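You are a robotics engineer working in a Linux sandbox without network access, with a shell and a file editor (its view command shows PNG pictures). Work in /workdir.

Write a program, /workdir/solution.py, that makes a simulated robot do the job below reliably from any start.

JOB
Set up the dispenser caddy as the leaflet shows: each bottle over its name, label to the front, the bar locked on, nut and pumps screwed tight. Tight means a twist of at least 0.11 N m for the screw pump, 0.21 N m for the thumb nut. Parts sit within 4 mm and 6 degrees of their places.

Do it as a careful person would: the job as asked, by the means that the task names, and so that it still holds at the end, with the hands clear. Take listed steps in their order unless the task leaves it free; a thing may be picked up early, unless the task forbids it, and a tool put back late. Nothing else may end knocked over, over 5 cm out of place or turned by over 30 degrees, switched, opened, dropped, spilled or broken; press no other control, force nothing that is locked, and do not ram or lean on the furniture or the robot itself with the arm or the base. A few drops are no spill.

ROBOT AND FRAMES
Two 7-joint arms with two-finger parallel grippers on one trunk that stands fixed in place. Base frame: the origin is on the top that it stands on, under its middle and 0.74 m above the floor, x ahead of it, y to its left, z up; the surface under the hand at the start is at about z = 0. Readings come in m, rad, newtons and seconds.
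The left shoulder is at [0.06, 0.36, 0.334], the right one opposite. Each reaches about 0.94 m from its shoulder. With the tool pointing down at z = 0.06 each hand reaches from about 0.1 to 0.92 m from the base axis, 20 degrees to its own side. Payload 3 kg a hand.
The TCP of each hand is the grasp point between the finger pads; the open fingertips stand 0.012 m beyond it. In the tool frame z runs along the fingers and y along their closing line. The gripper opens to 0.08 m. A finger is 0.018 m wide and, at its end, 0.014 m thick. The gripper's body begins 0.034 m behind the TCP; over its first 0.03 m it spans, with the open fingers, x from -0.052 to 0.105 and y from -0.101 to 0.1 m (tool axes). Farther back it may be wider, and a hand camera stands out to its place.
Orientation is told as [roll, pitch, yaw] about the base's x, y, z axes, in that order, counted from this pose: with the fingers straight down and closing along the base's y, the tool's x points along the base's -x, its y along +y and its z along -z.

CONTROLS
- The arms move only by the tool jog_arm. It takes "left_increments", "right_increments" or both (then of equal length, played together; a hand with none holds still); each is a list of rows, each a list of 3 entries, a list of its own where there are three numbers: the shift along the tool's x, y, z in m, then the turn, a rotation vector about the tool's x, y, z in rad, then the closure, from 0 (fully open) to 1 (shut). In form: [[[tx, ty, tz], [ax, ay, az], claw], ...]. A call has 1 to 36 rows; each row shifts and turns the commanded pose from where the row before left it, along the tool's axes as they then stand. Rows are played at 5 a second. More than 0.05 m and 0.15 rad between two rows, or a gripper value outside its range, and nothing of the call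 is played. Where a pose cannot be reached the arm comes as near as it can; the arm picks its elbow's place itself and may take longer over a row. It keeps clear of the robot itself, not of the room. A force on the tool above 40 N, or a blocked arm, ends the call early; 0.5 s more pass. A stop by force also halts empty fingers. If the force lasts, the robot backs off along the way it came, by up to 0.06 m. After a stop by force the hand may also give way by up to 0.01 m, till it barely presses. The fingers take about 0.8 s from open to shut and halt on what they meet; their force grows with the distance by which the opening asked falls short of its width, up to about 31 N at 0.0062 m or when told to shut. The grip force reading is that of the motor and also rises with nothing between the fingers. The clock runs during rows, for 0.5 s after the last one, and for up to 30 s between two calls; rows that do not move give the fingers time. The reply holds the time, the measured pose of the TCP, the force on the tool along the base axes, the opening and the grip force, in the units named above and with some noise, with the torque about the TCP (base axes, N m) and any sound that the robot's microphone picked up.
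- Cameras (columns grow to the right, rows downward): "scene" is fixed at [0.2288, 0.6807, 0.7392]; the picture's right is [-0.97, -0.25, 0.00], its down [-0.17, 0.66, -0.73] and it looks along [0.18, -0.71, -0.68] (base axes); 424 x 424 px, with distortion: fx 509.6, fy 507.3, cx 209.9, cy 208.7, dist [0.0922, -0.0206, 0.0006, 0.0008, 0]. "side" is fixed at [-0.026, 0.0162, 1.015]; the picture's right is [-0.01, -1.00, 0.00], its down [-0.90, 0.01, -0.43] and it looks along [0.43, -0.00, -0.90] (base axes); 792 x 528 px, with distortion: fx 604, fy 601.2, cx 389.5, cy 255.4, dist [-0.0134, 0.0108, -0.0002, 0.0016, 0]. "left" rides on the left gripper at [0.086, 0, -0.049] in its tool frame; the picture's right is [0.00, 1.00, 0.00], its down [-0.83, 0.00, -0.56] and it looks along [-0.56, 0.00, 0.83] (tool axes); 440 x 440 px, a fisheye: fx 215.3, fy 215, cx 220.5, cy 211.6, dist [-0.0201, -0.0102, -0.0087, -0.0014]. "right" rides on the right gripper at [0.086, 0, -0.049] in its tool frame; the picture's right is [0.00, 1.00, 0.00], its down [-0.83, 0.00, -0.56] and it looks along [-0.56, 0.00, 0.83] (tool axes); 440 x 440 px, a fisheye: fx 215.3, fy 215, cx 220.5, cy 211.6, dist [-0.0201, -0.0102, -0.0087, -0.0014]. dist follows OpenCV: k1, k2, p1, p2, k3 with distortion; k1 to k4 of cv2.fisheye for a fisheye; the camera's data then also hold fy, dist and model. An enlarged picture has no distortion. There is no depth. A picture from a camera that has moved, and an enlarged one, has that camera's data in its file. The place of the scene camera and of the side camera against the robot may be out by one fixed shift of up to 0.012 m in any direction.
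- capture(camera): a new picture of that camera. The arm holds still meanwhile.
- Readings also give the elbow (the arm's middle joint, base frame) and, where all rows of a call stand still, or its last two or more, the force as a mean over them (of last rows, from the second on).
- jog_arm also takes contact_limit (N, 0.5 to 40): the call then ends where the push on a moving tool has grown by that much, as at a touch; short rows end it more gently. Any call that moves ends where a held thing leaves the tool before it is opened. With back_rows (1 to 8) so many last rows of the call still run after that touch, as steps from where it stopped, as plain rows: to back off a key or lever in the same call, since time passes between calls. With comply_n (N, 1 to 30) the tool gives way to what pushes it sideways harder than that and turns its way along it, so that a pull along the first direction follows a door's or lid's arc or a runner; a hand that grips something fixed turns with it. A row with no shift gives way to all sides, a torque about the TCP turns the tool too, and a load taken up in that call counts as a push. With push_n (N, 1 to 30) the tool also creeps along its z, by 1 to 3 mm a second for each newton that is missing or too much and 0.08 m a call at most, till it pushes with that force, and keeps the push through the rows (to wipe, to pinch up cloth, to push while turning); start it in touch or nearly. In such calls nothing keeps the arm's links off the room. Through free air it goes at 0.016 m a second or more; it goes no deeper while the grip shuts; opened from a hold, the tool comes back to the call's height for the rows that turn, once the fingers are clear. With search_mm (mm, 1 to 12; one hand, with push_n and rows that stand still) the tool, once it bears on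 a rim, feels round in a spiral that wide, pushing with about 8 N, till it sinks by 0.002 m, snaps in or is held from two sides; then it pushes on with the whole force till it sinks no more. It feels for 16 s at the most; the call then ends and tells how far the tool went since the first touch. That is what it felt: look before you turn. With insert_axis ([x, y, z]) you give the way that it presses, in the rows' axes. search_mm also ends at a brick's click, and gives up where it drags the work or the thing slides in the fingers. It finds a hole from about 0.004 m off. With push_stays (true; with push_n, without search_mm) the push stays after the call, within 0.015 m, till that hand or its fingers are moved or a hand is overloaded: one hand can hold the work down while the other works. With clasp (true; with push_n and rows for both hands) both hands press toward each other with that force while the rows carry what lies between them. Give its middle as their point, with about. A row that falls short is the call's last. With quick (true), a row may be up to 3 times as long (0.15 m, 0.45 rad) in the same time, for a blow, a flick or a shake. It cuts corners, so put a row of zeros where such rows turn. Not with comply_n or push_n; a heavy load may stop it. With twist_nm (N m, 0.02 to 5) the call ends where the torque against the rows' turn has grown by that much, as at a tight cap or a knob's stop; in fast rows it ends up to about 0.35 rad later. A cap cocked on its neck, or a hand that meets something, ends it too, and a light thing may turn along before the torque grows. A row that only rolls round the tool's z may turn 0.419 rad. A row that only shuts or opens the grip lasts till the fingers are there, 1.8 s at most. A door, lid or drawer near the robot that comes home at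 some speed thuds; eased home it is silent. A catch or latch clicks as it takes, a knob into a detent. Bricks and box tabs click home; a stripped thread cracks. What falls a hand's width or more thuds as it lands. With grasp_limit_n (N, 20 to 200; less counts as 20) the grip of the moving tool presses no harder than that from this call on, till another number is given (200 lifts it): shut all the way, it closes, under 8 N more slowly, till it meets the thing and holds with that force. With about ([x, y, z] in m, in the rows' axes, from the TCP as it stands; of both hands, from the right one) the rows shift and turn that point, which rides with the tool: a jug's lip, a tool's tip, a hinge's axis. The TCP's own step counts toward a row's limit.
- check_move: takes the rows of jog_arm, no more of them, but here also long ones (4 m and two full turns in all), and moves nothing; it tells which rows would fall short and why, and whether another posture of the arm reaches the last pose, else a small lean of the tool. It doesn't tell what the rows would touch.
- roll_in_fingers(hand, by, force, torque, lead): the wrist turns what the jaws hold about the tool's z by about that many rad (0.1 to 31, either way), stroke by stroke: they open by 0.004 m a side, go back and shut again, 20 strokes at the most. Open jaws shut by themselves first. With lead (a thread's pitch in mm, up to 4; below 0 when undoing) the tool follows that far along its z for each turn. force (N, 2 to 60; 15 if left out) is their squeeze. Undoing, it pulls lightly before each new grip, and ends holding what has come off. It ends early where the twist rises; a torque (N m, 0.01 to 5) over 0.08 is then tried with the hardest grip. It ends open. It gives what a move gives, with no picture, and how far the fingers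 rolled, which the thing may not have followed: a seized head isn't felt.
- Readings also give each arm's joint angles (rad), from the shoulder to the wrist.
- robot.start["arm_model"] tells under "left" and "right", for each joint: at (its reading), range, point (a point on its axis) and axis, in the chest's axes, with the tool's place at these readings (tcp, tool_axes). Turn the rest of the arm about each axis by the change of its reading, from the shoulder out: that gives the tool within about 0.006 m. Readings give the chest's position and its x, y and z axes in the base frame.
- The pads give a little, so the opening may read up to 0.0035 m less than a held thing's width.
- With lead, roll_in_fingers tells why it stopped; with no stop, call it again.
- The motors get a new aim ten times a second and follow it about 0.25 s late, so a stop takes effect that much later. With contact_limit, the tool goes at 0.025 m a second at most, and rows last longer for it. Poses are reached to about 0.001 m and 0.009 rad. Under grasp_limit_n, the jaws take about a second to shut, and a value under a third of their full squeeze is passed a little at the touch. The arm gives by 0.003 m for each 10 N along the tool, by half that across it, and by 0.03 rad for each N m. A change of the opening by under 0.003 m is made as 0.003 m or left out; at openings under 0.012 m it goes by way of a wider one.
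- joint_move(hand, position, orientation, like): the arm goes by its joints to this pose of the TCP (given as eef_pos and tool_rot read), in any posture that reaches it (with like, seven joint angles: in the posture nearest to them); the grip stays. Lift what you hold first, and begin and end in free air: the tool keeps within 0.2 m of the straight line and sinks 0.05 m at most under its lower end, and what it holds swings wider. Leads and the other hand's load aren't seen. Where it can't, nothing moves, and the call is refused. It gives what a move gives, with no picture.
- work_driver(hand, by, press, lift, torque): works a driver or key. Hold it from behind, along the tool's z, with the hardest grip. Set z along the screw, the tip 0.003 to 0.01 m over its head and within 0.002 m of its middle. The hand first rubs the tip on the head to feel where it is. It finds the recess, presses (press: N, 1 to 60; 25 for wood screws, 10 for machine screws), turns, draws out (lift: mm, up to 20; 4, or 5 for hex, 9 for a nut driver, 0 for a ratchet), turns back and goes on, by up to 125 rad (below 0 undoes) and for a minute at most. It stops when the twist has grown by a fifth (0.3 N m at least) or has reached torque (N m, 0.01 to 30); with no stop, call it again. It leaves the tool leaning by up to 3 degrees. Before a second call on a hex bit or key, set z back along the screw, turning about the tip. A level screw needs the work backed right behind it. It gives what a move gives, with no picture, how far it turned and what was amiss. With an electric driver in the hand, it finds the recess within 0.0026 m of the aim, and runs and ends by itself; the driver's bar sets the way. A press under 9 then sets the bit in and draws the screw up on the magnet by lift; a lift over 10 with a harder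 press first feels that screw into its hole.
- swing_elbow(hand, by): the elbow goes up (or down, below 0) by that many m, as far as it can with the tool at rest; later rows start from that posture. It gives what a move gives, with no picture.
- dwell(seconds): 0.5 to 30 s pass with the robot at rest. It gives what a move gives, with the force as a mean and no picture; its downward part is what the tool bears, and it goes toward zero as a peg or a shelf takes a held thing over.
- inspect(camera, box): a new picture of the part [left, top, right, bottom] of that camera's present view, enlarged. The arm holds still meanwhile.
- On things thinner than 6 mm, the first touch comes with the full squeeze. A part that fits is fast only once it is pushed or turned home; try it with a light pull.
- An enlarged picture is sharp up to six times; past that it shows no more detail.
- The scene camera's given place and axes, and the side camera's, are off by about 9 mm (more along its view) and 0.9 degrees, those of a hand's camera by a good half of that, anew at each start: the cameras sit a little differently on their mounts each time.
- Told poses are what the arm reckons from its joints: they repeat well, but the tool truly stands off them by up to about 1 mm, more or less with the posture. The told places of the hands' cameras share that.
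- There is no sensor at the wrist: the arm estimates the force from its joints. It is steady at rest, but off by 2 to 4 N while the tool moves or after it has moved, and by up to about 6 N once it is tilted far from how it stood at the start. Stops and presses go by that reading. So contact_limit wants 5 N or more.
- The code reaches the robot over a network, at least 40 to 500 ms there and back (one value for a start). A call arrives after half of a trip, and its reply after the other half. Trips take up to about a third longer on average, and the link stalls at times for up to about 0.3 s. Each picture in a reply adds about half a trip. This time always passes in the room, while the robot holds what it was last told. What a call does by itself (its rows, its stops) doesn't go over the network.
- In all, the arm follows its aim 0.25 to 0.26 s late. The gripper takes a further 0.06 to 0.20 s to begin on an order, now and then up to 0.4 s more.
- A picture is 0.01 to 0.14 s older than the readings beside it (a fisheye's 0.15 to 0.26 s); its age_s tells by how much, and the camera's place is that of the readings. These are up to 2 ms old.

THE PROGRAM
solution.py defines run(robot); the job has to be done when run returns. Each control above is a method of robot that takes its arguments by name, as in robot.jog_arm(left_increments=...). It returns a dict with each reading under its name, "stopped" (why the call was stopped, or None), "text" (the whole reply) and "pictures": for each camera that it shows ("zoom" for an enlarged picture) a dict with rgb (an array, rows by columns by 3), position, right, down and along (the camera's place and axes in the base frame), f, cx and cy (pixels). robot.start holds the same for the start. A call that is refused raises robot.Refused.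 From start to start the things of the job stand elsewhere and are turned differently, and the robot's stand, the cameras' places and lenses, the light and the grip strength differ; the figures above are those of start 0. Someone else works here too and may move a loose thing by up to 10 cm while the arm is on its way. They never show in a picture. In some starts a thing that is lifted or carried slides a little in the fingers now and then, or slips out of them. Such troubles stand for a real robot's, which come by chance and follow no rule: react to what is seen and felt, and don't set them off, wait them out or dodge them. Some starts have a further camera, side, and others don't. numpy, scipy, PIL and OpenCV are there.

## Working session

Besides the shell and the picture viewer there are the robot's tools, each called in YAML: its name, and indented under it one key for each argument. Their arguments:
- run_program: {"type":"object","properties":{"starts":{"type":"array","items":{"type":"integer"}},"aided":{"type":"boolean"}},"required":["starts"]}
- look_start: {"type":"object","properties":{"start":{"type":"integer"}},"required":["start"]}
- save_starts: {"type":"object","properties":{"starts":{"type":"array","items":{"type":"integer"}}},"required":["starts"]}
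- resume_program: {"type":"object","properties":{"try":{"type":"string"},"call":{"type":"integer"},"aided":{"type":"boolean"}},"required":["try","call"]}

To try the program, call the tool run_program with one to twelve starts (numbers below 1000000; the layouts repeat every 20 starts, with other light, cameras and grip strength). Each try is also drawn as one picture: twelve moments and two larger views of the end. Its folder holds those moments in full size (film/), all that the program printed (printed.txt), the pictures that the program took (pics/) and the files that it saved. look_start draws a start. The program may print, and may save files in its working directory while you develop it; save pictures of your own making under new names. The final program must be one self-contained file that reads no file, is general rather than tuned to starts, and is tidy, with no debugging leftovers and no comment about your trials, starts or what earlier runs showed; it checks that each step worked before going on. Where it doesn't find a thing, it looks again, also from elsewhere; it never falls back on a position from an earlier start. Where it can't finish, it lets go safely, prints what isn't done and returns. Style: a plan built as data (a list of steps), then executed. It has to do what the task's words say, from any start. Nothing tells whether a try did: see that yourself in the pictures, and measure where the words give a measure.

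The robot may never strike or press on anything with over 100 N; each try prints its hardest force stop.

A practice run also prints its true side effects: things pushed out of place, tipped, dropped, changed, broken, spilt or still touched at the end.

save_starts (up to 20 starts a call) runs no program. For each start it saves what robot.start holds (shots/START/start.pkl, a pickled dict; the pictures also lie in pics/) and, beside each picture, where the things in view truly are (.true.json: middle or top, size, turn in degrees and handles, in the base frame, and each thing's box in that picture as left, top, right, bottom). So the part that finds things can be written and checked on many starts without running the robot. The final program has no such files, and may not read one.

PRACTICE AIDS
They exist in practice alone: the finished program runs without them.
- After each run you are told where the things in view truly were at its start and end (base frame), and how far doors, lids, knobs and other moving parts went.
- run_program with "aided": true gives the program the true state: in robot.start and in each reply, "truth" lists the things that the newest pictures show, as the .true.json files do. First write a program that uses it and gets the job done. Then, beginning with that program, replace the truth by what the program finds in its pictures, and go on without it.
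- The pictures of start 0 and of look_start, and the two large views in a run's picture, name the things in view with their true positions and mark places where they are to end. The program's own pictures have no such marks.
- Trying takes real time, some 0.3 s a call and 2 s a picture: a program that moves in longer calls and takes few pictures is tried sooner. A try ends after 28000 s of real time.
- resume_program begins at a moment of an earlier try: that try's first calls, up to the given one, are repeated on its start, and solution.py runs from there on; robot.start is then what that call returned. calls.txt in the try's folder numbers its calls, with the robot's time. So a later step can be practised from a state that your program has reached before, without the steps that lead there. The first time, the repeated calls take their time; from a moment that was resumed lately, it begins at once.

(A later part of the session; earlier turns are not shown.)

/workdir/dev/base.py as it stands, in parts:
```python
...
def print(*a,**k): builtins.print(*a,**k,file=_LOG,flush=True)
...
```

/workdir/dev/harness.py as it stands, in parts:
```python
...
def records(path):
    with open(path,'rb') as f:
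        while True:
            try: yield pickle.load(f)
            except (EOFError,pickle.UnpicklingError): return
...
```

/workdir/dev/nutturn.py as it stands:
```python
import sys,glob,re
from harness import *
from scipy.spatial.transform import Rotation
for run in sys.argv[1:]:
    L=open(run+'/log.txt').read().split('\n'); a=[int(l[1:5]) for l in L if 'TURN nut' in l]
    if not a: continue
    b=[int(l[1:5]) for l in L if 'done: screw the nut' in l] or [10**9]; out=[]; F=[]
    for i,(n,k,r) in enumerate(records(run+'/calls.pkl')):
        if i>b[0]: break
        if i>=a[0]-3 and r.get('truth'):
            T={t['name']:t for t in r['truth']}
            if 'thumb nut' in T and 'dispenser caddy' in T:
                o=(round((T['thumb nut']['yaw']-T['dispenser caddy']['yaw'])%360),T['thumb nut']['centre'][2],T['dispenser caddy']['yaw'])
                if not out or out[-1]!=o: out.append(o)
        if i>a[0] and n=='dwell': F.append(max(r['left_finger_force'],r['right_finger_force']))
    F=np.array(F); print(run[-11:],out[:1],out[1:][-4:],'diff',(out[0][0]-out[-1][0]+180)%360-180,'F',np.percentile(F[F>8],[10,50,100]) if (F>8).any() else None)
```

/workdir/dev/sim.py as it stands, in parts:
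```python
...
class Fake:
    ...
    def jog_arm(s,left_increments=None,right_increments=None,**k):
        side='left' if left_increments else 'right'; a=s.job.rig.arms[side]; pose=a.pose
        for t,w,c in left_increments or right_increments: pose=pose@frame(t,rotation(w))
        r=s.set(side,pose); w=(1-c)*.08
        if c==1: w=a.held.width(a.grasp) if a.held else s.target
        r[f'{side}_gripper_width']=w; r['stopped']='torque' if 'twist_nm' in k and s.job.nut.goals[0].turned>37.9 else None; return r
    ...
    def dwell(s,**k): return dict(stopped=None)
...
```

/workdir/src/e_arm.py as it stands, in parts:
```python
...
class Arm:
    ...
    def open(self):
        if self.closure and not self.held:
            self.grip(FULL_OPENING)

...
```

run_program:
  starts: [0,4,19,17,8,14]
  aided: true

```text
start 0: the program ran to its end; ended at 2525 s after 1562 calls; force stops 0; side effects: none; picture: runs/031_start0/film.png
truly, at the start (base frame, m): dispenser caddy middle [0.432, 0.071, 0.059], turned -83.0 degrees; shampoo bottle middle [0.422, 0.335, 0.056], turned 16.0 degrees; conditioner bottle middle [0.237, 0.285, 0.056], turned -98.0 degrees; body wash bottle middle [0.419, 0.258, 0.056], turned -114.0 degrees; locking bar middle [0.302, 0.086, 0.015], turned -88.0 degrees; screw pump middle [0.405, -0.15, 0.021], turned 19.0 degrees; screw pump middle [0.428, -0.246, 0.076], turned -84.0 degrees; screw pump middle [0.457, -0.35, 0.011], turned 69.0 degrees; thumb nut middle [0.253, -0.116, 0.011], turned -94.0 degrees; leaflet middle [0.617, 0.033, 0.133], turned -91.0 degrees; pump stand middle [0.437, -0.245, 0.047], turned -84.0 degrees; bar rest middle [0.303, 0.081, 0.006], turned -88.0 degrees
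truly, at the end (base frame, m): dispenser caddy middle [0.432, 0.068, 0.059], turned -84.0 degrees; shampoo bottle middle [0.421, 0.163, 0.064], turned -86.0 degrees; conditioner bottle middle [0.429, 0.094, 0.064], turned -86.0 degrees; body wash bottle middle [0.436, 0.024, 0.064], turned -86.0 degrees; locking bar middle [0.432, 0.064, 0.101], turned -84.0 degrees; screw pump middle [0.427, 0.023, 0.09], turned -82.0 degrees; screw pump middle [0.412, 0.162, 0.09], turned -83.0 degrees; screw pump middle [0.42, 0.093, 0.09], turned -84.0 degrees; thumb nut middle [0.444, -0.043, 0.115], turned 17.0 degrees
354 trouble: the nut has slipped
453 trouble: the nut has slipped

start 4: the program ran to its end; ended at 2219 s after 1314 calls; force stops 0; side effects: none; picture: runs/031_start4/film.png
truly, at the start (base frame, m): dispenser caddy middle [0.327, 0.064, 0.059], turned -77.0 degrees; shampoo bottle middle [0.223, 0.414, 0.056], turned -128.0 degrees; conditioner bottle middle [0.262, 0.285, 0.056], turned -91.0 degrees; body wash bottle middle [0.342, 0.247, 0.056], turned -95.0 degrees; locking bar middle [0.18, 0.123, 0.015], turned -85.0 degrees; screw pump middle [0.353, -0.143, 0.076], turned -84.0 degrees; screw pump middle [0.369, -0.206, 0.076], turned -76.0 degrees; screw pump middle [0.41, -0.356, 0.011], turned -95.0 degrees; thumb nut middle [0.225, -0.077, 0.011], turned -9.0 degrees; leaflet middle [0.515, 0.129, 0.133], turned -88.0 degrees; pump stand middle [0.378, -0.204, 0.047], turned -76.0 degrees
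truly, at the end (base frame, m): dispenser caddy middle [0.327, 0.063, 0.059], turned -77.0 degrees; shampoo bottle middle [0.306, 0.157, 0.064], turned -79.0 degrees; conditioner bottle middle [0.321, 0.089, 0.064], turned -79.0 degrees; body wash bottle middle [0.337, 0.02, 0.064], turned -79.0 degrees; locking bar middle [0.328, 0.061, 0.101], turned -77.0 degrees; screw pump middle [0.312, 0.086, 0.09], turned -75.0 degrees; screw pump middle [0.297, 0.155, 0.09], turned -77.0 degrees; screw pump middle [0.328, 0.018, 0.09], turned -76.0 degrees; thumb nut middle [0.352, -0.046, 0.115], turned 93.0 degrees

start 19: the program ran to its end; ended at 2049 s after 1215 calls; force stops 0; side effects: none; picture: runs/031_start19/film.png
truly, at the start (base frame, m): dispenser caddy middle [0.35, -0.019, 0.059], turned -111.0 degrees; shampoo bottle middle [0.265, 0.422, 0.056], turned 102.0 degrees; conditioner bottle middle [0.158, 0.201, 0.056], turned -71.0 degrees; body wash bottle middle [0.393, 0.194, 0.056], turned -122.0 degrees; locking bar middle [0.165, -0.014, 0.015], turned -61.0 degrees; screw pump middle [0.327, -0.256, 0.076], turned -83.0 degrees; screw pump middle [0.344, -0.319, 0.076], turned -75.0 degrees; screw pump middle [0.371, -0.416, 0.011], turned 63.0 degrees; thumb nut middle [0.211, -0.263, 0.011], turned -102.0 degrees; leaflet middle [0.572, 0.0, 0.133], turned -90.0 degrees; pump stand middle [0.353, -0.316, 0.047], turned -75.0 degrees
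truly, at the end (base frame, m): dispenser caddy middle [0.349, -0.021, 0.059], turned -111.0 degrees; shampoo bottle middle [0.384, 0.069, 0.064], turned -113.0 degrees; conditioner bottle middle [0.359, 0.003, 0.064], turned -113.0 degrees; body wash bottle middle [0.334, -0.062, 0.064], turned -113.0 degrees; locking bar middle [0.349, -0.023, 0.101], turned -111.0 degrees; screw pump middle [0.35, 0.007, 0.09], turned -111.0 degrees; screw pump middle [0.375, 0.072, 0.09], turned -112.0 degrees; screw pump middle [0.325, -0.059, 0.09], turned -111.0 degrees; thumb nut middle [0.309, -0.125, 0.115], turned 147.0 degrees
375 trouble: the nut cannot be put down

start 17: the program ran to its end; ended at 1972 s after 1290 calls; force stops 0; side effects: none; picture: runs/031_start17/film.png
truly, at the start (base frame, m): dispenser caddy middle [0.393, 0.112, 0.059], turned -109.0 degrees; shampoo bottle middle [0.226, 0.433, 0.056], turned 112.0 degrees; conditioner bottle middle [0.219, 0.324, 0.056], turned -34.0 degrees; body wash bottle middle [0.38, 0.308, 0.056], turned -57.0 degrees; locking bar middle [0.216, 0.104, 0.015], turned -87.0 degrees; screw pump middle [0.395, -0.114, 0.075], turned 164.0 degrees; screw pump middle [0.367, -0.218, 0.076], turned -99.0 degrees; screw pump middle [0.351, -0.34, 0.011], turned 14.0 degrees; thumb nut middle [0.267, -0.09, 0.011], turned 177.0 degrees; leaflet middle [0.634, 0.07, 0.133], turned -84.0 degrees; pump stand middle [0.376, -0.219, 0.047], turned -99.0 degrees
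truly, at the end (base frame, m): dispenser caddy middle [0.392, 0.114, 0.059], turned -110.0 degrees; shampoo bottle middle [0.425, 0.205, 0.064], turned -112.0 degrees; conditioner bottle middle [0.401, 0.139, 0.064], turned -112.0 degrees; body wash bottle middle [0.377, 0.073, 0.064], turned -112.0 degrees; locking bar middle [0.391, 0.111, 0.101], turned -111.0 degrees; screw pump middle [0.393, 0.142, 0.09], turned -110.0 degrees; screw pump middle [0.417, 0.208, 0.09], turned -110.0 degrees; screw pump middle [0.368, 0.076, 0.09], turned -111.0 degrees; thumb nut middle [0.354, 0.009, 0.115], turned 67.0 degrees

start 8: the program ran to its end; ended at 2020 s after 1339 calls; force stops 0; side effects: none; picture: runs/031_start8/film.png
truly, at the start (base frame, m): dispenser caddy middle [0.37, -0.026, 0.059], turned 83.0 degrees; shampoo bottle middle [0.364, 0.305, 0.056], turned 79.0 degrees; conditioner bottle middle [0.308, 0.223, 0.056], turned -101.0 degrees; body wash bottle middle [0.389, 0.176, 0.056], turned 96.0 degrees; locking bar middle [0.211, -0.035, 0.015], turned -79.0 degrees; screw pump middle [0.506, -0.262, 0.076], turned -117.0 degrees; screw pump middle [0.484, -0.324, 0.076], turned -109.0 degrees; screw pump middle [0.354, -0.438, 0.011], turned 20.0 degrees; thumb nut middle [0.258, -0.262, 0.011], turned 44.0 degrees; pump stand middle [0.493, -0.327, 0.047], turned -109.0 degrees; leaflet middle [0.599, 0.126, 0.133], turned -98.0 degrees
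truly, at the end (base frame, m): dispenser caddy middle [0.366, -0.017, 0.059], turned 86.0 degrees; shampoo bottle middle [0.359, -0.113, 0.064], turned 84.0 degrees; conditioner bottle middle [0.364, -0.043, 0.064], turned 83.0 degrees; body wash bottle middle [0.369, 0.027, 0.064], turned 84.0 degrees; locking bar middle [0.367, -0.014, 0.101], turned 86.0 degrees; screw pump middle [0.368, -0.114, 0.09], turned 86.0 degrees; screw pump middle [0.373, -0.044, 0.09], turned 87.0 degrees; screw pump middle [0.378, 0.026, 0.09], turned 85.0 degrees; thumb nut middle [0.374, 0.094, 0.115], turned -131.0 degrees

start 14: the program ran to its end; ended at 807 s after 550 calls; force stops 0; side effects: none; picture: runs/031_start14/film.png
truly, at the start (base frame, m): dispenser caddy middle [0.385, 0.04, 0.059], turned -87.0 degrees; shampoo bottle middle [0.404, 0.334, 0.056], turned 159.0 degrees; conditioner bottle middle [0.312, 0.241, 0.056], turned -94.0 degrees; body wash bottle middle [0.461, 0.234, 0.056], turned 137.0 degrees; locking bar middle [0.246, 0.017, 0.015], turned -105.0 degrees; screw pump middle [0.389, -0.214, 0.076], turned -86.0 degrees; screw pump middle [0.403, -0.277, 0.076], turned -78.0 degrees; screw pump middle [0.443, -0.376, 0.013], turned 108.0 degrees; thumb nut middle [0.261, -0.146, 0.011], turned -90.0 degrees; leaflet middle [0.627, 0.096, 0.133], turned -85.0 degrees; pump stand middle [0.412, -0.276, 0.047], turned -78.0 degrees
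truly, at the end (base frame, m): dispenser caddy middle [0.385, 0.04, 0.059], turned -87.0 degrees; shampoo bottle middle [0.287, 0.33, 0.023], turned 139.0 degrees; conditioner bottle middle [0.397, 0.212, 0.023], turned -112.0 degrees; body wash bottle middle [0.387, -0.003, 0.064], turned -87.0 degrees; locking bar middle [0.246, 0.017, 0.015], turned -105.0 degrees; screw pump middle [0.389, -0.214, 0.076], turned -86.0 degrees; screw pump middle [0.403, -0.277, 0.076], turned -78.0 degrees; screw pump middle [0.443, -0.376, 0.013], turned 108.0 degrees; thumb nut middle [0.261, -0.146, 0.011], turned -90.0 degrees
119 trouble: the shampoo bottle has slipped
169 trouble: the conditioner bottle has slipped
336 trouble: the shampoo bottle has slipped
369 trouble: there is no way to take the conditioner bottle and put it down
400 trouble: there is no way to take the shampoo bottle and put it down
428 trouble: there is no way to take the conditioner bottle and put it down
459 trouble: there is no way to take the shampoo bottle and put it down
487 trouble: there is no way to take the conditioner bottle and put it down
518 trouble: there is no way to take the shampoo bottle and put it down
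546 trouble: there is no way to take the conditioner bottle and put it down
550 NOT DONE: stand the shampoo over its name, label to the front
550 NOT DONE: stand the conditioner over its name, label to the front
550 NOT DONE: lay the bar over the necks and the stud
550 NOT DONE: screw the nut tight
550 NOT DONE: screw a pump tight on the shampoo
550 NOT DONE: screw a pump tight on the conditioner
550 NOT DONE: screw a pump tight on the body wash
550 NOT DONE: check the finished caddy
```

```bash
cd /workdir; awk -F'[][]' '{split($2,a," "); if (a[1]>=95 && a[1]<=400) print}' runs/031_start14/log.txt | cut -c1-210 | head -80
```

```text
[ 102   165  245]  locate shampoo bottle v2 s0.8 m0.86 o0.74 sc95 [403.3 333.4  -0. ] y161 t0.0 err[-0.7 -0.6  0. ] dy2 T0
[ 102   165  245]  label True [46.4, None, None, None, None, 0.9, 0.9, None] [403.3 333.4  -0. ] y161 t0.0 err[-0.7 -0.6  0. ] dy2 T0
[ 105   165  248] PICK shampoo bottle left spot[ 0.  0. 85.] z[ 0.  0. -1.] x[-0. -1.  0.] out [ 0.  0. 30.]
[ 111   176  253]  refit shampoo bottle s0.9 m0.92 o0.67 d [-0.3  0.6  0. ] [ 0.   0.  -1.9] [403. 334.  -0.] y159 t0.0 err[-1.  0.  0.] dy0 T0
[ 119   187  262]    > jog_arm l [0.402, 0.3337, 0.189] [-0.8, 0.7, -1.2] stopped in row 4 (left hand): the held thing left the tool; the commanded pose is now the measured one
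[ 119   188  262] ## trouble: the shampoo bottle has slipped
[ 138   213  281]  locate shampoo bottle v4 s0.7 m0.84 o0.77 sc70 [349.7 348.9  23. ] y-60 t90.0 err[-3.   1.3 -0. ] dy19 T90
[ 149   232  294]  locate conditioner bottle v2 s0.8 m0.85 o0.77 sc81 [310.5 237.6  -0. ] y-6 t0.0 err[-1.5  0.6 -0. ] dy90 T0
[ 149   232  294]  label True [1.0, 1.4, 0.9, None, None, None, None, 46.8] [310.5 237.6  -0. ] y-96 t0.0 err[-1.5  0.6 -0. ] dy-0 T0
[ 154   238  297] PICK conditioner bottle left spot[ 0.  0. 85.] z[-0.   -0.5  -0.87] x[-0.   -0.87  0.5 ] out [ 0.  0. 30.]
[ 161   245  302]  refit conditioner bottle s1.0 m0.98 o0.73 d [ 0.5 -0.6  0. ] [ 0.   0.  -0.1] [311.1 237.   -0. ] y-96 t0.0 err[-0.9 -0.  -0. ] dy-0 T0
[ 169   256  311]    > joint_move l [0.3112, 0.2369, 0.1152] [0.6, 0.5, -0.9] stopped (left hand): the held thing left the tool; the commanded pose is now the measured one
[ 169   257  311] ## trouble: the conditioner bottle has slipped
[ 190   283  332]  locate conditioner bottle v4 s0.8 m0.85 o0.75 sc98 [341.6 234.2  23. ] y68 t90.0 err[-3.4  1.4 -0. ] dy-180 T90
[ 204   304  346]  locate body wash bottle v2 s0.6 m0.86 o0.63 sc67 [461.  235.6  -0. ] y135 t0.0 err[-1.   0.6 -0. ] dy-0 T0
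[ 204   304  346]  label True [None, 26.6, None, 0.9, 1.4, None, 0.7, None] [461.  235.6  -0. ] y135 t0.0 err[-1.   0.6 -0. ] dy-0 T0
[ 207   304  348] PICK body wash bottle left spot[ 0.   0.  94.5] z[ 0.  0. -1.] x[-0. -1.  0.] out [ 0.  0. 30.]
[ 213   312  352]  refit body wash bottle s0.5 m0.84 o0.70 d [-0.1 -0.5  0. ] [0.  0.  0.2] [460.9 235.   -0. ] y135 t0.0 err[-1.1  0.  -0. ] dy-0 T0
[ 225   329  369]  refit body wash bottle s0.1 m0.88 o0.73 d [-1.7  0.   0.1] [ 0.3  0.3 -0. ] [385.6  -3.4 137.8] y-87 t0.3 err[-0.1 -0.4 -0.2] dy0 T0
[ 225   329  369]  refit caddy s0.6 m0.77 o0.84 d [-1.7 -0.5  0. ] [0. 0. 0.] [383.   40.3   0. ] y-86 t0.0 err[-2.   0.3  0. ] dy1 T0
[ 229   336  376]  refit body wash bottle s0.4 m0.85 o0.77 d [-0.1 -0.2  0.2] [0.1 0.1 0.1] [386.4  -3.3  35.2] y-86 t0.3 err[-0.6 -0.6  0.2] dy-0 T1
[ 229   336  376]  refit caddy s0.4 m0.69 o0.77 d [ 1.1 -1.   0. ] [ 0.  0. -0.] [384.1  39.3   0. ] y-86 t0.0 err[-0.9 -0.7  0. ] dy1 T0
[ 233   340  383]    > jog_arm l [0.388, -0.0043, 0.1177] [-0.4, 1.0, -1.0] stopped in row 15 (left hand): CONTACT
[ 237   346  386]  refit body wash bottle s0.4 m0.86 o0.78 d [-0.3  0.1  0.1] [0.  0.1 0.1] [387.2  -4.6  33.7] y-86 t0.2 err[-0.6 -0.8  0.7] dy1 T0
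[ 237   346  386]  refit caddy s0.4 m0.70 o0.76 d [0.1 0.  0. ] [ 0.  0. -0.] [384.2  39.4   0. ] y-87 t0.0 err[-0.8 -0.6  0. ] dy0 T0
[ 240   348  391]    > jog_arm l [0.3896, -0.0047, 0.1175] [-0.8, 0.7, 0.3] stopped in row 15 (left hand): CONTACT
[ 244   354  394]  refit body wash bottle s0.4 m0.87 o0.78 d [-0.7 -0.   0.2] [0.  0.4 0.1] [388.1  -4.2  34.4] y-86 t0.4 err[-0.6 -0.3  0.4] dy1 T0
[ 244   354  394]  refit caddy s0.5 m0.70 o0.76 d [0.1 0.2 0. ] [ 0.  0. -0.] [384.2  39.5   0. ] y-87 t0.0 err[-0.8 -0.5  0. ] dy0 T0
[ 248   357  403]    > jog_arm l [0.3883, -0.0033, 0.1024] [-0.5, 0.8, 0.5] stopped in row 29 (left hand): CONTACT
[ 248   363  403] SET body wash bottle True z 0.2 on caddy
[ 264   384  417]  locate body wash bottle v2 s0.7 m0.91 o0.59 sc71 [386.4  -3.9   8. ] y-86 t0.0 err[-0.6 -0.9  0. ] dy1 T0
[ 264   384  417]  label True [None, 30.6, None, None, 0.9, None, 0.9, None] [386.4  -3.9   8. ] y-86 t0.0 err[-0.6 -0.9  0. ] dy1 T0
[ 264   384  417] ## done: stand the body wash over its name, label to the front
[ 276   397  426]  locate shampoo bottle v2 s0.8 m0.88 o0.68 sc86 [351.7 346.9  23. ] y-61 t90.0 err[-1.3 -0.2 -0. ] dy18 T90
[ 276   397  426]  label True [None, None, None, 1.0, 0.3, 0.8, 53.0, None] [351.7 346.9  23. ] y137 t90.0 err[-1.3 -0.2 -0. ] dy-144 T90
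[ 279   397  428] PICK shampoo bottle left spot[-8.2  0.  80.2] z[0.87 0.   0.5 ] x[ 0.5   0.   -0.87] out [ 0.  0. 40.]
[ 285   405  431]  refit shampoo bottle s0.9 m0.97 o0.68 d [0.4 0.6 0. ] [ 0.  -0.  -0.1] [352.1 347.5  23. ] y137 t90.0 err[-0.9  0.5 -0. ] dy-144 T90
[ 296   419  444]  refit shampoo bottle s0.6 m0.99 o0.81 d [-0.6  0.4  0.4] [0. 0. 0.] [460.9 484.5  48.6] y148 t90.1 err[-1.  -0.5  0.5] dy-13 T90
[ 300   423  454]    > jog_arm l [0.4615, 0.4031, 0.0317] [-1.1, 0.2, 0.1] stopped in row 27 (left hand): CONTACT
[ 300   429  454] SET shampoo bottle True z 0.4 on ('table', array([0.46, 0.48, 0.02]), np.float64(0.0))
[ 316   448  467]  locate shampoo bottle v2 s0.9 m0.93 o0.59 sc110 [462.  485.2  23.4] y-40 t89.9 err[-0.1  0.2  0.5] dy-21 T90
[ 316   448  467]  label True [52.6, None, None, None, None, 0.9, 0.5, 0.6] [462.  485.2  23.4] y-40 t89.9 err[-0.1  0.2  0.5] dy-21 T90
[ 319   448  468] PICK shampoo bottle left spot[-6.7  0.  91.7] z[ 0.71  0.   -0.71] x[-0.71  0.   -0.71] out [ 0.  0. 40.]
[ 327   460  474]  refit shampoo bottle s0.8 m0.88 o0.78 d [-1.4 -0.2  0. ] [-0.  -0.   0.2] [460.6 485.   23.4] y-40 t89.9 err[-1.3 -0.   0.5] dy-21 T90
[ 336   472  486]    > joint_move l [0.4243, 0.329, 0.1322] [0.0, 0.4, 0.7] stopped (left hand): the held thing left the tool; the commanded pose is now the measured one
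[ 336   474  486] ## trouble: the shampoo bottle has slipped
[ 357   500  506]  locate shampoo bottle v4 s0.7 m0.83 o0.72 sc75 [305.1 383.5  23. ] y-23 t90.0 err[-3.5  1.9 -0. ] dy-162 T90
[ 369   516  516]  locate conditioner bottle v2 s0.9 m0.90 o0.73 sc100 [344.1 233.   23. ] y68 t90.0 err[-0.9 -0.  -0. ] dy-180 T90
[ 369   516  516]  label True [None, None, None, 1.2, 40.2, 43.0, 1.2, None] [344.1 233.   23. ] y-112 t90.0 err[-0.9 -0.  -0. ] dy0 T90
[ 369   516  518] ## trouble: there is no way to take the conditioner bottle and put it down
[ 400   560  546]  locate shampoo bottle v2 s0.9 m0.91 o0.64 sc94 [307.5 383.6  23. ] y-22 t90.0 err[-0.4  1.6 -0. ] dy-161 T90
[ 400   560  546]  label True [None, None, 50.7, None, 0.7, 0.7, None, 0.6] [307.5 383.6  23. ] y23 t90.0 err[-0.4  1.6 -0. ] dy-116 T90
[ 400   560  560] ## trouble: there is no way to take the shampoo bottle and put it down
```

View /workdir/runs/031_start14/film.png

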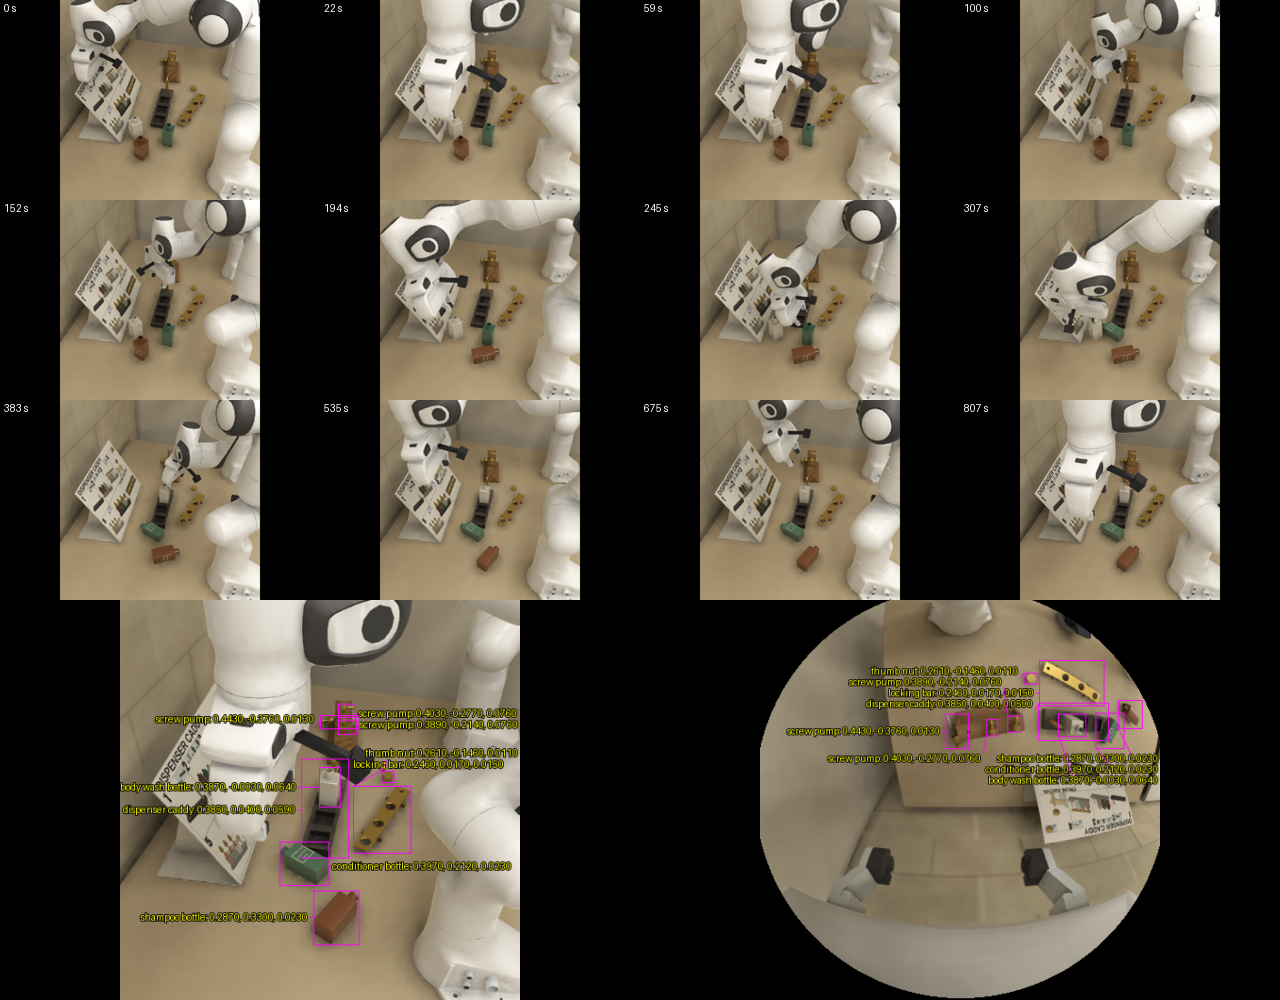

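```bash
cd /workdir && awk -F'[][]' '{split($2,a," "); if (a[1]>=345 && a[1]<=470) print}' runs/031_start19/log.txt | cut -c1-190 | head -24; echo; awk -F'[][]' '{split($2,a," "); if (a[1]>=335 && a[1]<=640) print}' runs/031_start0/log.txt | grep -v "refit caddy" | cut -c1-170 | head -42
```

```text
[ 352   569  587]  locate nut v2 s0.7 m0.78 o0.65 sc10 [ 211.6 -261.4    0. ] y-13 t0.0 err[ 0.6  1.6 -0.5] dy89 T0
[ 353   569  590]    > check_move l None None left hand would fall short: row 1 (row 1: the arm would meet the robot's body; short by 0.009 m and 0.122 rad; no clear posture reaches the last
[ 354   569  591]    > check_move l None None left hand would fall short: row 1 (row 1: the arm would meet the robot's body; short by 0.008 m and 0.122 rad; no clear posture reaches the last
[ 361   583  595] PICK nut right spot[-3.4  5.8 21.2] z[ 0.35 -0.61 -0.71] x[ 0.35 -0.61  0.71] out [ 0.  0. 30.]
[ 369   593  600]  refit nut s0.8 m0.87 o0.65 d [-0.5 -1.3  0. ] [0. 0. 0.] [ 211.1 -262.7    0. ] y-13 t0.0 err[ 0.1  0.3 -0.5] dy89 T0
[ 375   605  611] ## trouble: the nut cannot be put down
[ 401   652  658]  refit nut s0.2 m0.94 o0.76 d [ 0.  -0.8  1.2] [-0.   0.3 -0. ] [ 308.  -124.6  151.9] y-111 t0.4 err[ 0.1 -0.6  1.4] dy89 T0
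[ 401   652  658]  refit caddy s0.3 m0.55 o0.82 d [ 1.2 -0.6  0. ] [ 0.  0. -0.] [349.  -19.3  -0. ] y-111 t0.0 err[-1.  -0.3  1. ] dy-0 T0
[ 405   657  663]  refit nut s0.1 m0.95 o0.75 d [-0.   0.1  0. ] [-0. -0.  0.] [ 308.7 -123.9  127.2] y-111 t0.2 err[-0.3 -0.8  1.7] dy88 T0
[ 405   657  664]  refit caddy s0.3 m0.56 o0.81 d [ 0.3 -0.4  0. ] [0. 0. 0.] [349.3 -19.7  -0. ] y-111 t0.0 err[-0.7 -0.7  1. ] dy0 T0
[ 409   662  671]    > jog_arm r [0.315, -0.1226, 0.1337] [-1.2, 0.5, 2.0] stopped in row 15 (right hand): CONTACT
[ 409   665  671] SET nut True z 2.4 on caddy
[ 424   689  685]  locate nut v2 s0.5 m0.91 o0.62 sc9 [ 309.5 -124.1  110.9] y-111 t0.0 err[ 0.5 -1.1 -0.6] dy89 T0
[ 426   689  686] TURN nut right 3.14 0.0
[ 432   701  692]  refit caddy s0.5 m0.71 o0.79 d [-0.2  0.6  0. ] [ 0.   0.  -0.1] [349.5 -18.9  -0. ] y-111 t0.0 err[-0.5  0.1  1. ] dy0 T0
[ 432   701  692]  refit nut s0.4 m0.92 o0.60 d [-0.   0.1  0.3] [0. 0. 0.] [ 309.6 -123.4  111.2] y-111 t0.0 err[ 0.6 -0.4 -0.3] dy89 T0
[ 444   727  718]  refit caddy s0.4 m0.62 o0.72 d [-0.1 -0.3  0. ] [ 0.   0.  -0.2] [349.4 -19.2  -0. ] y-111 t0.0 err[-0.6 -0.2  1. ] dy-0 T0
[ 444   727  718]  refit nut s0.2 m0.96 o0.59 d [-0.1 -0.2 -0.4] [0. 0. 0.] [ 309.  -123.9  110.2] y69 t0.0 err[ 0.  -0.9 -1.3] dy88 T0
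[ 446   727  718] TURN nut right 3.14 3.14
[ 453   739  724]  refit caddy s0.4 m0.69 o0.79 d [0.  0.4 0. ] [0.  0.  0.1] [349.4 -18.8  -0. ] y-111 t0.0 err[-0.6  0.2  1. ] dy0 T0
[ 453   739  724]  refit nut s0.4 m0.93 o0.59 d [-0.   0.   0.4] [0. 0. 0.] [ 309.3 -123.4  110.6] y69 t0.0 err[ 0.3 -0.4 -0.9] dy88 T0
[ 465   767  753]  refit caddy s0.4 m0.62 o0.72 d [ 0.1 -0.3  0. ] [ 0.   0.  -0.1] [349.5 -19.2  -0. ] y-111 t0.0 err[-0.5 -0.2  1. ] dy-0 T0
[ 465   767  753]  refit nut s0.2 m0.96 o0.58 d [-0.2 -0.3 -0.3] [0. 0. 0.] [ 309.1 -124.   109.7] y-111 t0.0 err[ 0.1 -1.  -0.8] dy88 T0
[ 467   767  754] TURN nut right 3.14 6.28

[ 338   530  570]  locate nut v2 s0.8 m0.85 o0.64 sc13 [ 254.3 -116.1    0. ] y7 t0.0 err[ 1.3 -0.1 -0.5] dy101 T0
[ 341   530  575] PICK nut left spot[ 0.3  0.6 16.9] z[-0.13 -0.22 -0.97] x[ 0.48  0.84 -0.26] out [ 0.  0. 30.]
[ 348   544  579]  refit nut s0.9 m0.89 o0.64 d [-0.4  0.3  0. ] [0. 0. 0.] [ 253.9 -115.7    0. ] y7 t0.0 err[ 0.9  0.3 -0.5] dy101 T0
[ 354   553  587]    > joint_move l [0.2797, -0.0863, 0.0718] [-1.4, -0.6, -1.9] stopped (left hand): the held thing left the tool; the commanded pose is now the measured
[ 354   554  587] ## trouble: the nut has slipped
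[ 376   587  612]  locate nut v4 s0.6 m0.72 o0.75 sc11 [187.4 -93.5  21. ] y-11 t180.0 err[-1.6 -0.5 -0.5] dy88 T180
[ 387   608  625]  locate nut v2 s0.7 m0.80 o0.72 sc12 [189.5 -94.3  21. ] y0 t180.0 err[ 0.5 -1.3 -0.5] dy99 T180
[ 390   608  638] PICK nut right spot[ 3.5 -0.   4. ] z[-0.71  0.    0.71] x[-0.71  0.   -0.71] out [ 0.  0. 40.]
[ 396   629  643]  refit nut s0.7 m0.81 o0.67 d [-0.6  0.6  0. ] [0. 0. 0.] [189.  -93.7  21. ] y0 t180.0 err[-0.  -0.7 -0.5] dy99 T180
[ 404   641  653] REFUSED joint_move it found no way there; nothing moved
[ 408   650  662]  refit nut s0.1 m0.80 o0.72 d [-0.3 -0.1  0.6] [-0. -0.  0.] [ 247.2 -125.4   45.1] y180 t104.8 err[ 0.  -0.3  0.4] dy92 T105
[ 412   654  670]    > jog_arm r [0.2412, -0.1247, 0.0208] [0.1, 1.2, 4.2] stopped in row 26 (right hand): CONTACT
[ 412   660  670] SET nut True z 0.1 on ('table', array([ 0.25, -0.13,  0.02]), np.float64(-0.3))
[ 429   679  686]  locate nut v2 s0.7 m0.77 o0.69 sc10 [ 251.2 -125.4   14.8] y-90 t90.0 err[-0.3 -1.4 -0.2] dy179 T90
[ 434   694  696] PICK nut left spot[ 0.   0.  14.5] z[-1.  0.  0.] x[-0.  0. -1.] out [ 0.  0. 40.]
[ 442   705  702]  refit nut s0.8 m0.86 o0.53 d [0.3 1.  0. ] [-0.  -0.  -0.2] [ 251.5 -124.4   14.8] y-43 t90.0 err[ 0.  -0.4 -0.2] dy-134 T90
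[ 453   725  719]    > jog_arm l [0.4683, 0.3912, 0.0398] [2.5, -0.6, 0.5] stopped in row 6 (left hand): the held thing left the tool; the commanded pose is now the measu
[ 453   726  719] ## trouble: the nut has slipped
[ 475   759  744]  locate nut v4 s0.6 m0.69 o0.75 sc7 [544.6 426.2  21. ] y45 t180.0 err[-1.4  0.2 -0.5] dy16 T180
[ 488   784  759]  locate nut v2 s0.8 m0.81 o0.60 sc12 [546.3 426.9  21. ] y-10 t180.0 err[ 0.3  0.9 -0.5] dy-39 T180
[ 491   784  769] PICK nut left spot[-3.5  0.   4. ] z[0.71 0.   0.71] x[ 0.71  0.   -0.71] out [ 0.  0. 40.]
[ 499   803  775]  refit nut s0.8 m0.84 o0.67 d [ 0.5 -0.   0. ] [0. 0. 0.] [546.8 426.9  21. ] y50 t180.0 err[ 0.8  0.9 -0.5] dy21 T180
[ 515   826  796]  refit nut s0.4 m0.83 o0.67 d [-0.  -0.3  1.6] [ 0. -0. -0.] [477.3 401.2  46.4] y45 t104.9 err[ 0.2 -0.   0.7] dy57 T105
[ 519   830  806]    > jog_arm l [0.475, 0.3991, 0.0194] [-0.6, -1.5, -0.5] stopped in row 28 (left hand): CONTACT
[ 519   836  806] SET nut True z -0.3 on ('table', array([0.48, 0.4 , 0.02]), np.float64(-0.3))
[ 534   857  823]  locate nut v2 s0.7 m0.80 o0.70 sc11 [477.6 408.4  14.8] y-44 t90.0 err[ 1.3  0.9 -0.2] dy-1 T90
[ 539   877  841] PICK nut right spot[-8.2 -0.  19.3] z[ 0.87  0.   -0.5 ] x[0.5  0.   0.87] out [ 0.  0. 40.]
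[ 547   887  847]  refit nut s0.9 m0.88 o0.61 d [ 0.2 -0.3  0. ] [0.  0.  0.3] [477.9 408.1  14.8] y154 t90.0 err[ 1.5  0.6 -0.2] dy-163 T90
[ 563   917  884]  refit nut s0.6 m0.95 o0.69 d [-3.3  1.4  0.6] [ 9.4 -4.2 -0.2] [ 333.  -474.7   40.4] y66 t93.7 err[-3.6  3.  -0.3] dy21 T90
[ 567   922  896]    > jog_arm r [0.3533, -0.4908, 0.0239] [0.7, 1.5, 3.3] stopped in row 28 (right hand): CONTACT
[ 567   928  896] SET nut True z -0.0 on ('table', array([ 0.34, -0.48,  0.01]), np.float64(0.0))
[ 582   946  910]  locate nut v2 s0.7 m0.78 o0.66 sc11 [ 339.6 -480.3   14.8] y44 t90.0 err[-0.5 -0.2 -0.2] dy-2 T90
[ 585   946  916] PICK nut right spot[-8.2  0.  19.2] z[ 0.87 -0.   -0.5 ] x[ 0.5  -0.    0.87] out [ 0.  0. 40.]
[ 592   961  921]  refit nut s0.8 m0.85 o0.61 d [-0.5  0.8  0. ] [ 0.  -0.  -0.3] [ 339.1 -479.5   14.8] y44 t90.0 err[-1.   0.5 -0.2] dy-2 T90
[ 606   982  945]  refit nut s0.2 m0.96 o0.72 d [-0.4 -0.3 -0.1] [ 0. -0. -0.] [446.7 -40.  150.9] y7 t0.0 err[-0.3 -1.  -0.6] dy-25 T1
[ 610   987  951]  refit nut s0.1 m0.97 o0.77 d [-0.1 -0.2 -0.1] [ 0. -0.  0.] [446.5 -41.3 127.2] y8 t0.0 err[-0.5 -1.3 -1.3] dy-25 T1
[ 614   991  960]    > jog_arm r [0.4377, -0.0416, 0.1307] [-0.2, 1.9, 2.7] stopped in row 17 (right hand): CONTACT
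[ 614   995  960] SET nut True z 0.0 on caddy
[ 631  1017  975]  locate nut v2 s0.2 m0.94 o0.60 sc3 [445.9 -41.  110.5] y-83 t0.0 err[-0.1 -1.  -1. ] dy-116 T0
[ 633  1017  976] TURN nut right 3.14 0.0
[ 639  1024  981]  refit nut s0.2 m0.95 o0.64 d [-0.   0.1  0.4] [0. 0. 0.] [445.6 -41.2 110.9] y7 t0.0 err[-0.4 -1.2 -0.6] dy-26 T0
```

```bash
cd /workdir/dev && OMP_NUM_THREADS=1 python3 nutturn.py ../runs/031_start{0,4,19,17,8} 2>&1 | cut -c1-200; for s in 4 17 8; do grep "TURN nut\|torque" ../runs/031_start$s/log.txt | tail -5 | cut -c1-200; done; grep -c CONTACT ../runs/031_*/log.txt
```

```text
/031_start0 [(116, 0.122, -83.0)] [(292, 0.116, -84.0), (116, 0.115, -84.0), (102, 0.115, -84.0), (101, 0.115, -84.0)] diff 15 F [30.46 30.95 31.4 ]
/031_start4 [(181, 0.122, -77.0)] [(182, 0.116, -77.0), (2, 0.116, -77.0), (186, 0.115, -77.0), (169, 0.115, -77.0)] diff 12 F [20.7 20.9 21.3]
031_start19 [(271, 0.122, -111.0)] [(275, 0.115, -111.0), (276, 0.115, -111.0), (259, 0.115, -111.0), (258, 0.115, -111.0)] diff 13 F [29.83 30.15 30.3 ]
031_start17 [(191, 0.122, -109.0)] [(190, 0.116, -110.0), (10, 0.116, -110.0), (194, 0.115, -110.0), (177, 0.115, -110.0)] diff 14 F [33.7 34.  34.4]
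/031_start8 [(155, 0.122, 83.0)] [(320, 0.116, 86.0), (320, 0.115, 86.0), (143, 0.115, 86.0), (142, 0.115, 86.0)] diff 13 F [41.8 42.1 42.6]
[ 707  1193 1167] TURN nut right 3.08 34.52
[ 727  1230 1209] TURN nut right 0.35 37.6
[ 739  1249 1234]    > jog_arm r [0.3523, -0.0452, 0.118] [1.1, 1.6, -0.2] stopped in row 19 (right hand): the torque grew by the amount asked; the commanded pose is now the measured one
[ 747  1263 1242] TURN nut right 0.35 37.94
[ 759  1280 1258]    > jog_arm r [0.3525, -0.0458, 0.1185] [0.4, 2.1, 2.9] stopped in row 4 (right hand): the torque grew by the amount asked; the commanded pose is now the measured one
[ 646   997  982] TURN nut left 3.08 34.52
[ 667  1033 1025] TURN nut left 0.35 37.6
[ 678  1047 1050]    > jog_arm l [0.3537, 0.0103, 0.1192] [-0.4, 1.2, -1.8] stopped in row 18 (left hand): the torque grew by the amount asked; the commanded pose is now the measured one
[ 686  1060 1056] TURN nut left 0.35 37.89
[ 697  1073 1076]    > jog_arm l [0.3533, 0.01, 0.1187] [0.8, 0.4, -1.3] stopped in row 8 (left hand): the torque grew by the amount asked; the commanded pose is now the measured one
[ 748  1100 1125] TURN nut left 3.14 31.36
[ 768  1134 1162] TURN nut left 3.1 34.5
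[ 780  1152 1191]    > jog_arm l [0.3748, 0.0937, 0.1175] [3.9, 1.5, 0.8] stopped in row 35 (left hand): the torque grew by the amount asked; the commanded pose is now the measured one
[ 788  1167 1197] TURN nut left 0.35 37.59
[ 799  1180 1209]    > jog_arm l [0.3744, 0.0941, 0.1183] [0.6, 1.1, 0.0] stopped in row 4 (left hand): the torque grew by the amount asked; the commanded pose is now the measured one
../runs/031_start0/log.txt:12
../runs/031_start14/log.txt:4
../runs/031_start17/log.txt:9
../runs/031_start19/log.txt:8
../runs/031_start4/log.txt:16
../runs/031_start8/log.txt:23
```

```bash
cd /workdir/dev && cat > tq.py <<'E'
import sys
from harness import *
from scipy.spatial.transform import Rotation
for run in sys.argv[1:]:
    L=open(run+'/log.txt').read().split('\n'); T=[(int(l[1:5]),l.split('TURN nut ')[1].split()[0]) for l in L if 'TURN nut' in l]; b=[int(l[1:5]) for l in L if 'done: screw the nut' in l][0]; s=T[-1][1]; print(run)
    for i,(n,k,r) in enumerate(records(run+'/calls.pkl')):
        if i>b: break
        if i>=T[-3][0] and n in('jog_arm','dwell','capture') and (r[s+'_finger_force']>5 or n=='capture'):
            tr={t['name']:t for t in r.get('truth') or []}
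            print(i,n[:4],len(k.get(s+'_increments',[])),'yaw %.3f'%r[s+'_tool_rot'][2],'tq',np.round(r[s+'_wrist_torque'],2),'w',r[s+'_gripper_width'],'F',r[s+'_finger_force'],(r['stopped'] or '')[:12],(tr['thumb nut']['yaw']-tr['dispenser caddy']['yaw'])%360 if 'thumb nut' in tr else '')
E
python3 tq.py ../runs/031_start{4,8,17} | cut -c1-120
```

```text
../runs/031_start4Traceback (most recent call last):
  File "/workdir/dev/tq.py", line 8, in <module>
    if i>=T[-3][0] and n in('jog_arm','dwell','capture') and (r[s+'_finger_force']>5 or n=='capture'):
                                                              ~^^^^^^^^^^^^^^^^^^^
KeyError: 'right_finger_force'
```

```bash
cd /workdir/dev && sed -i "s/    for i,(n,k,r) in enumerate(records(run+'\/calls.pkl')):/    R={}\n    for i,(n,k,r) in enumerate(records(run+'\/calls.pkl')):\n        R.update(r); r=R/" tq.py && python3 tq.py ../runs/031_start{4,8,17} | cut -c1-120
```

```text
../runs/031_start4
712 capt 0 yaw 2.866 tq [-0.26 -0.1  -0.12] w 0.0406 F 0.0  2.0
717 jog_ 1 yaw 2.866 tq [-0.19  0.07 -0.15] w 0.0297 F 20.9  2.0
718 dwel 0 yaw 2.866 tq [-0.14  0.04 -0.19] w 0.0297 F 20.7  2.0
719 jog_ 35 yaw -0.211 tq [-0.28  0.09 -0.16] w 0.0297 F 21.2  186.0
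724 capt 0 yaw -0.211 tq [-0.19 -0.1  -0.25] w 0.0406 F 0.0  186.0
732 capt 0 yaw 1.880 tq [-0.15 -0.36 -0.27] w 0.0406 F 0.0  186.0
737 jog_ 1 yaw 1.887 tq [-0.17 -0.17 -0.02] w 0.03 F 21.1  186.0
738 dwel 0 yaw 1.887 tq [-0.2  -0.17 -0.03] w 0.03 F 21.1  186.0
739 jog_ 19 yaw 1.550 tq [-0.34 -0.16 -0.12] w 0.0298 F 21.1 stopped in r 169.0
744 capt 0 yaw 1.560 tq [-0.15 -0.03 -0.33] w 0.0409 F 0.0  169.0
752 capt 0 yaw 1.545 tq [-0.17 -0.11 -0.32] w 0.0409 F 0.1  169.0
757 jog_ 1 yaw 1.545 tq [-0.46  0.   -0.15] w 0.0298 F 20.9  169.0
758 dwel 0 yaw 1.545 tq [-0.45  0.04 -0.14] w 0.0298 F 21.3  169.0
759 jog_ 19 yaw 1.518 tq [-0.18 -0.04 -0.26] w 0.0298 F 21.5 stopped in r 169.0
764 capt 0 yaw 1.527 tq [-0.08 -0.1  -0.49] w 0.0409 F 0.1  169.0
../runs/031_start8
753 capt 0 yaw -0.119 tq [-0.1   0.12  0.04] w 0.0408 F 0.0  140.0
758 jog_ 1 yaw -0.117 tq [-0.1   0.23 -0.07] w 0.0298 F 41.9  140.0
759 dwel 0 yaw -0.119 tq [-0.11  0.22 -0.08] w 0.0298 F 42.6  141.0
760 jog_ 35 yaw 3.026 tq [-0.54  0.34  0.01] w 0.0296 F 42.3  320.0
765 capt 0 yaw 3.027 tq [-0.16  0.04 -0.12] w 0.0407 F 0.2  320.0
773 capt 0 yaw -0.102 tq [-0.23  0.26 -0.01] w 0.0407 F 0.1  320.0
778 jog_ 1 yaw -0.110 tq [-0.13  0.1   0.02] w 0.0298 F 41.7  320.0
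779 dwel 0 yaw -0.110 tq [-0.12  0.12 -0.04] w 0.0298 F 42.1  320.0
780 jog_ 35 yaw 3.082 tq [-0.3   0.23 -0.09] w 0.0296 F 42.2 stopped in r 143.0
785 capt 0 yaw 3.091 tq [-0.31  0.09 -0.12] w 0.0407 F 0.0  143.0
794 capt 0 yaw -2.665 tq [-0.02  0.28 -0.02] w 0.0407 F 0.1  143.0
797 jog_ 1 yaw -2.663 tq [ 0.18 -0.01  0.08] w 0.03 F 42.1  143.0
798 dwel 0 yaw -2.663 tq [ 0.15 -0.03  0.04] w 0.03 F 42.3  143.0
799 jog_ 19 yaw -2.679 tq [-0.14  0.06 -0.09] w 0.03 F 41.7 stopped in r 142.0
804 capt 0 yaw -2.672 tq [-0.17  0.29 -0.16] w 0.041 F 0.0  142.0
../runs/031_start17
652 capt 0 yaw 0.014 tq [ 0.08 -0.17  0.03] w 0.0405 F 0.2  10.0
657 jog_ 1 yaw -0.154 tq [ 0.15 -0.07  0.16] w 0.0297 F 33.9  10.0
658 dwel 0 yaw -0.154 tq [ 0.13 -0.07  0.14] w 0.0297 F 34.1  10.0
659 jog_ 35 yaw 3.049 tq [ 0.11 -0.09 -0.06] w 0.0297 F 33.6  194.0
664 capt 0 yaw 3.049 tq [ 0.02 -0.22 -0.09] w 0.0407 F 0.1  194.0
673 capt 0 yaw -2.189 tq [ 0.11 -0.19  0.05] w 0.0407 F 0.1  194.0
676 jog_ 1 yaw -2.189 tq [ 0.04 -0.21  0.21] w 0.0299 F 34.1  194.0
677 dwel 0 yaw -2.191 tq [ 0.02 -0.23  0.2 ] w 0.0299 F 33.7  194.0
678 jog_ 19 yaw -2.485 tq [-0.04 -0.19 -0.08] w 0.0299 F 33.6 stopped in r 177.0
683 capt 0 yaw -2.475 tq [ 0.05 -0.36 -0.05] w 0.0407 F 0.1  177.0
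691 capt 0 yaw -2.484 tq [-0.05 -0.24  0.08] w 0.0407 F 0.1  177.0
695 jog_ 1 yaw -2.490 tq [-0.05 -0.28  0.11] w 0.0299 F 33.3  177.0
696 dwel 0 yaw -2.490 tq [ 0.04 -0.32  0.13] w 0.0299 F 33.9  177.0
697 jog_ 19 yaw -2.595 tq [ 0.09 -0.09  0.07] w 0.0297 F 34.0 stopped in r 177.0
702 capt 0 yaw -2.593 tq [ 0.11 -0.16 -0.01] w 0.0407 F 0.2  177.0
```

```bash
cd /workdir && cat > solution.py <<'E'
import numpy as np
def run(robot):
    F=open('log.txt','w'); y0=robot.start['right_tool_rot'][2]
    for i in range(46):
        r=robot.jog_arm(right_increments=[[[0,0,0],[0,0,.02],1.0]]+[[[0,0,0],[0,0,0],1.0]]*4)
        T=[robot.dwell(seconds=.5)['right_wrist_torque'][2] for _ in range(3)]
        s=''
        if i%2:
            tr={t['name']:t for t in robot.capture(camera='right')['truth']}; s=(tr['thumb nut']['yaw'],tr['dispenser caddy']['yaw'],tr['thumb nut']['centre'][2])
        print(i,round(np.degrees(y0-r['right_tool_rot'][2]),1),round(np.mean(T),3),r['right_gripper_width'],r['right_contact_force'],s,file=F,flush=True)
E
```

```text
(no output)
```

resume_program:
  try: "031_start4"
  call: 738
  aided: true

```text
start 4: the program ran to its end; ended at 1517 s after 207 calls; force stops 0; side effects: pd nut is still touched; picture: runs/032_start4/film.png
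truly, at the start (base frame, m): dispenser caddy middle [0.327, 0.064, 0.059], turned -77.0 degrees; shampoo bottle middle [0.223, 0.414, 0.056], turned -128.0 degrees; conditioner bottle middle [0.262, 0.285, 0.056], turned -91.0 degrees; body wash bottle middle [0.342, 0.247, 0.056], turned -95.0 degrees; locking bar middle [0.18, 0.123, 0.015], turned -85.0 degrees; screw pump middle [0.353, -0.143, 0.076], turned -84.0 degrees; screw pump middle [0.369, -0.206, 0.076], turned -76.0 degrees; screw pump middle [0.41, -0.356, 0.011], turned -95.0 degrees; thumb nut middle [0.225, -0.077, 0.011], turned -9.0 degrees; leaflet middle [0.515, 0.129, 0.133], turned -88.0 degrees; pump stand middle [0.378, -0.204, 0.047], turned -76.0 degrees
truly, at the end (base frame, m): dispenser caddy middle [0.327, 0.063, 0.059], turned -77.0 degrees; shampoo bottle middle [0.306, 0.157, 0.064], turned -78.0 degrees; conditioner bottle middle [0.321, 0.089, 0.064], turned -77.0 degrees; body wash bottle middle [0.336, 0.021, 0.064], turned -77.0 degrees; locking bar middle [0.329, 0.061, 0.101], turned -78.0 degrees; screw pump middle [0.353, -0.143, 0.076], turned -84.0 degrees; screw pump middle [0.369, -0.206, 0.076], turned -76.0 degrees; screw pump middle [0.41, -0.356, 0.011], turned -95.0 degrees; thumb nut middle [0.352, -0.046, 0.115], turned 85.0 degrees; pump stand middle [0.378, -0.204, 0.047], turned -76.0 degrees; leaflet middle [0.515, 0.129, 0.133], turned -88.0 degrees; bar rest middle [0.182, 0.118, 0.006], turned -85.0 degrees
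```

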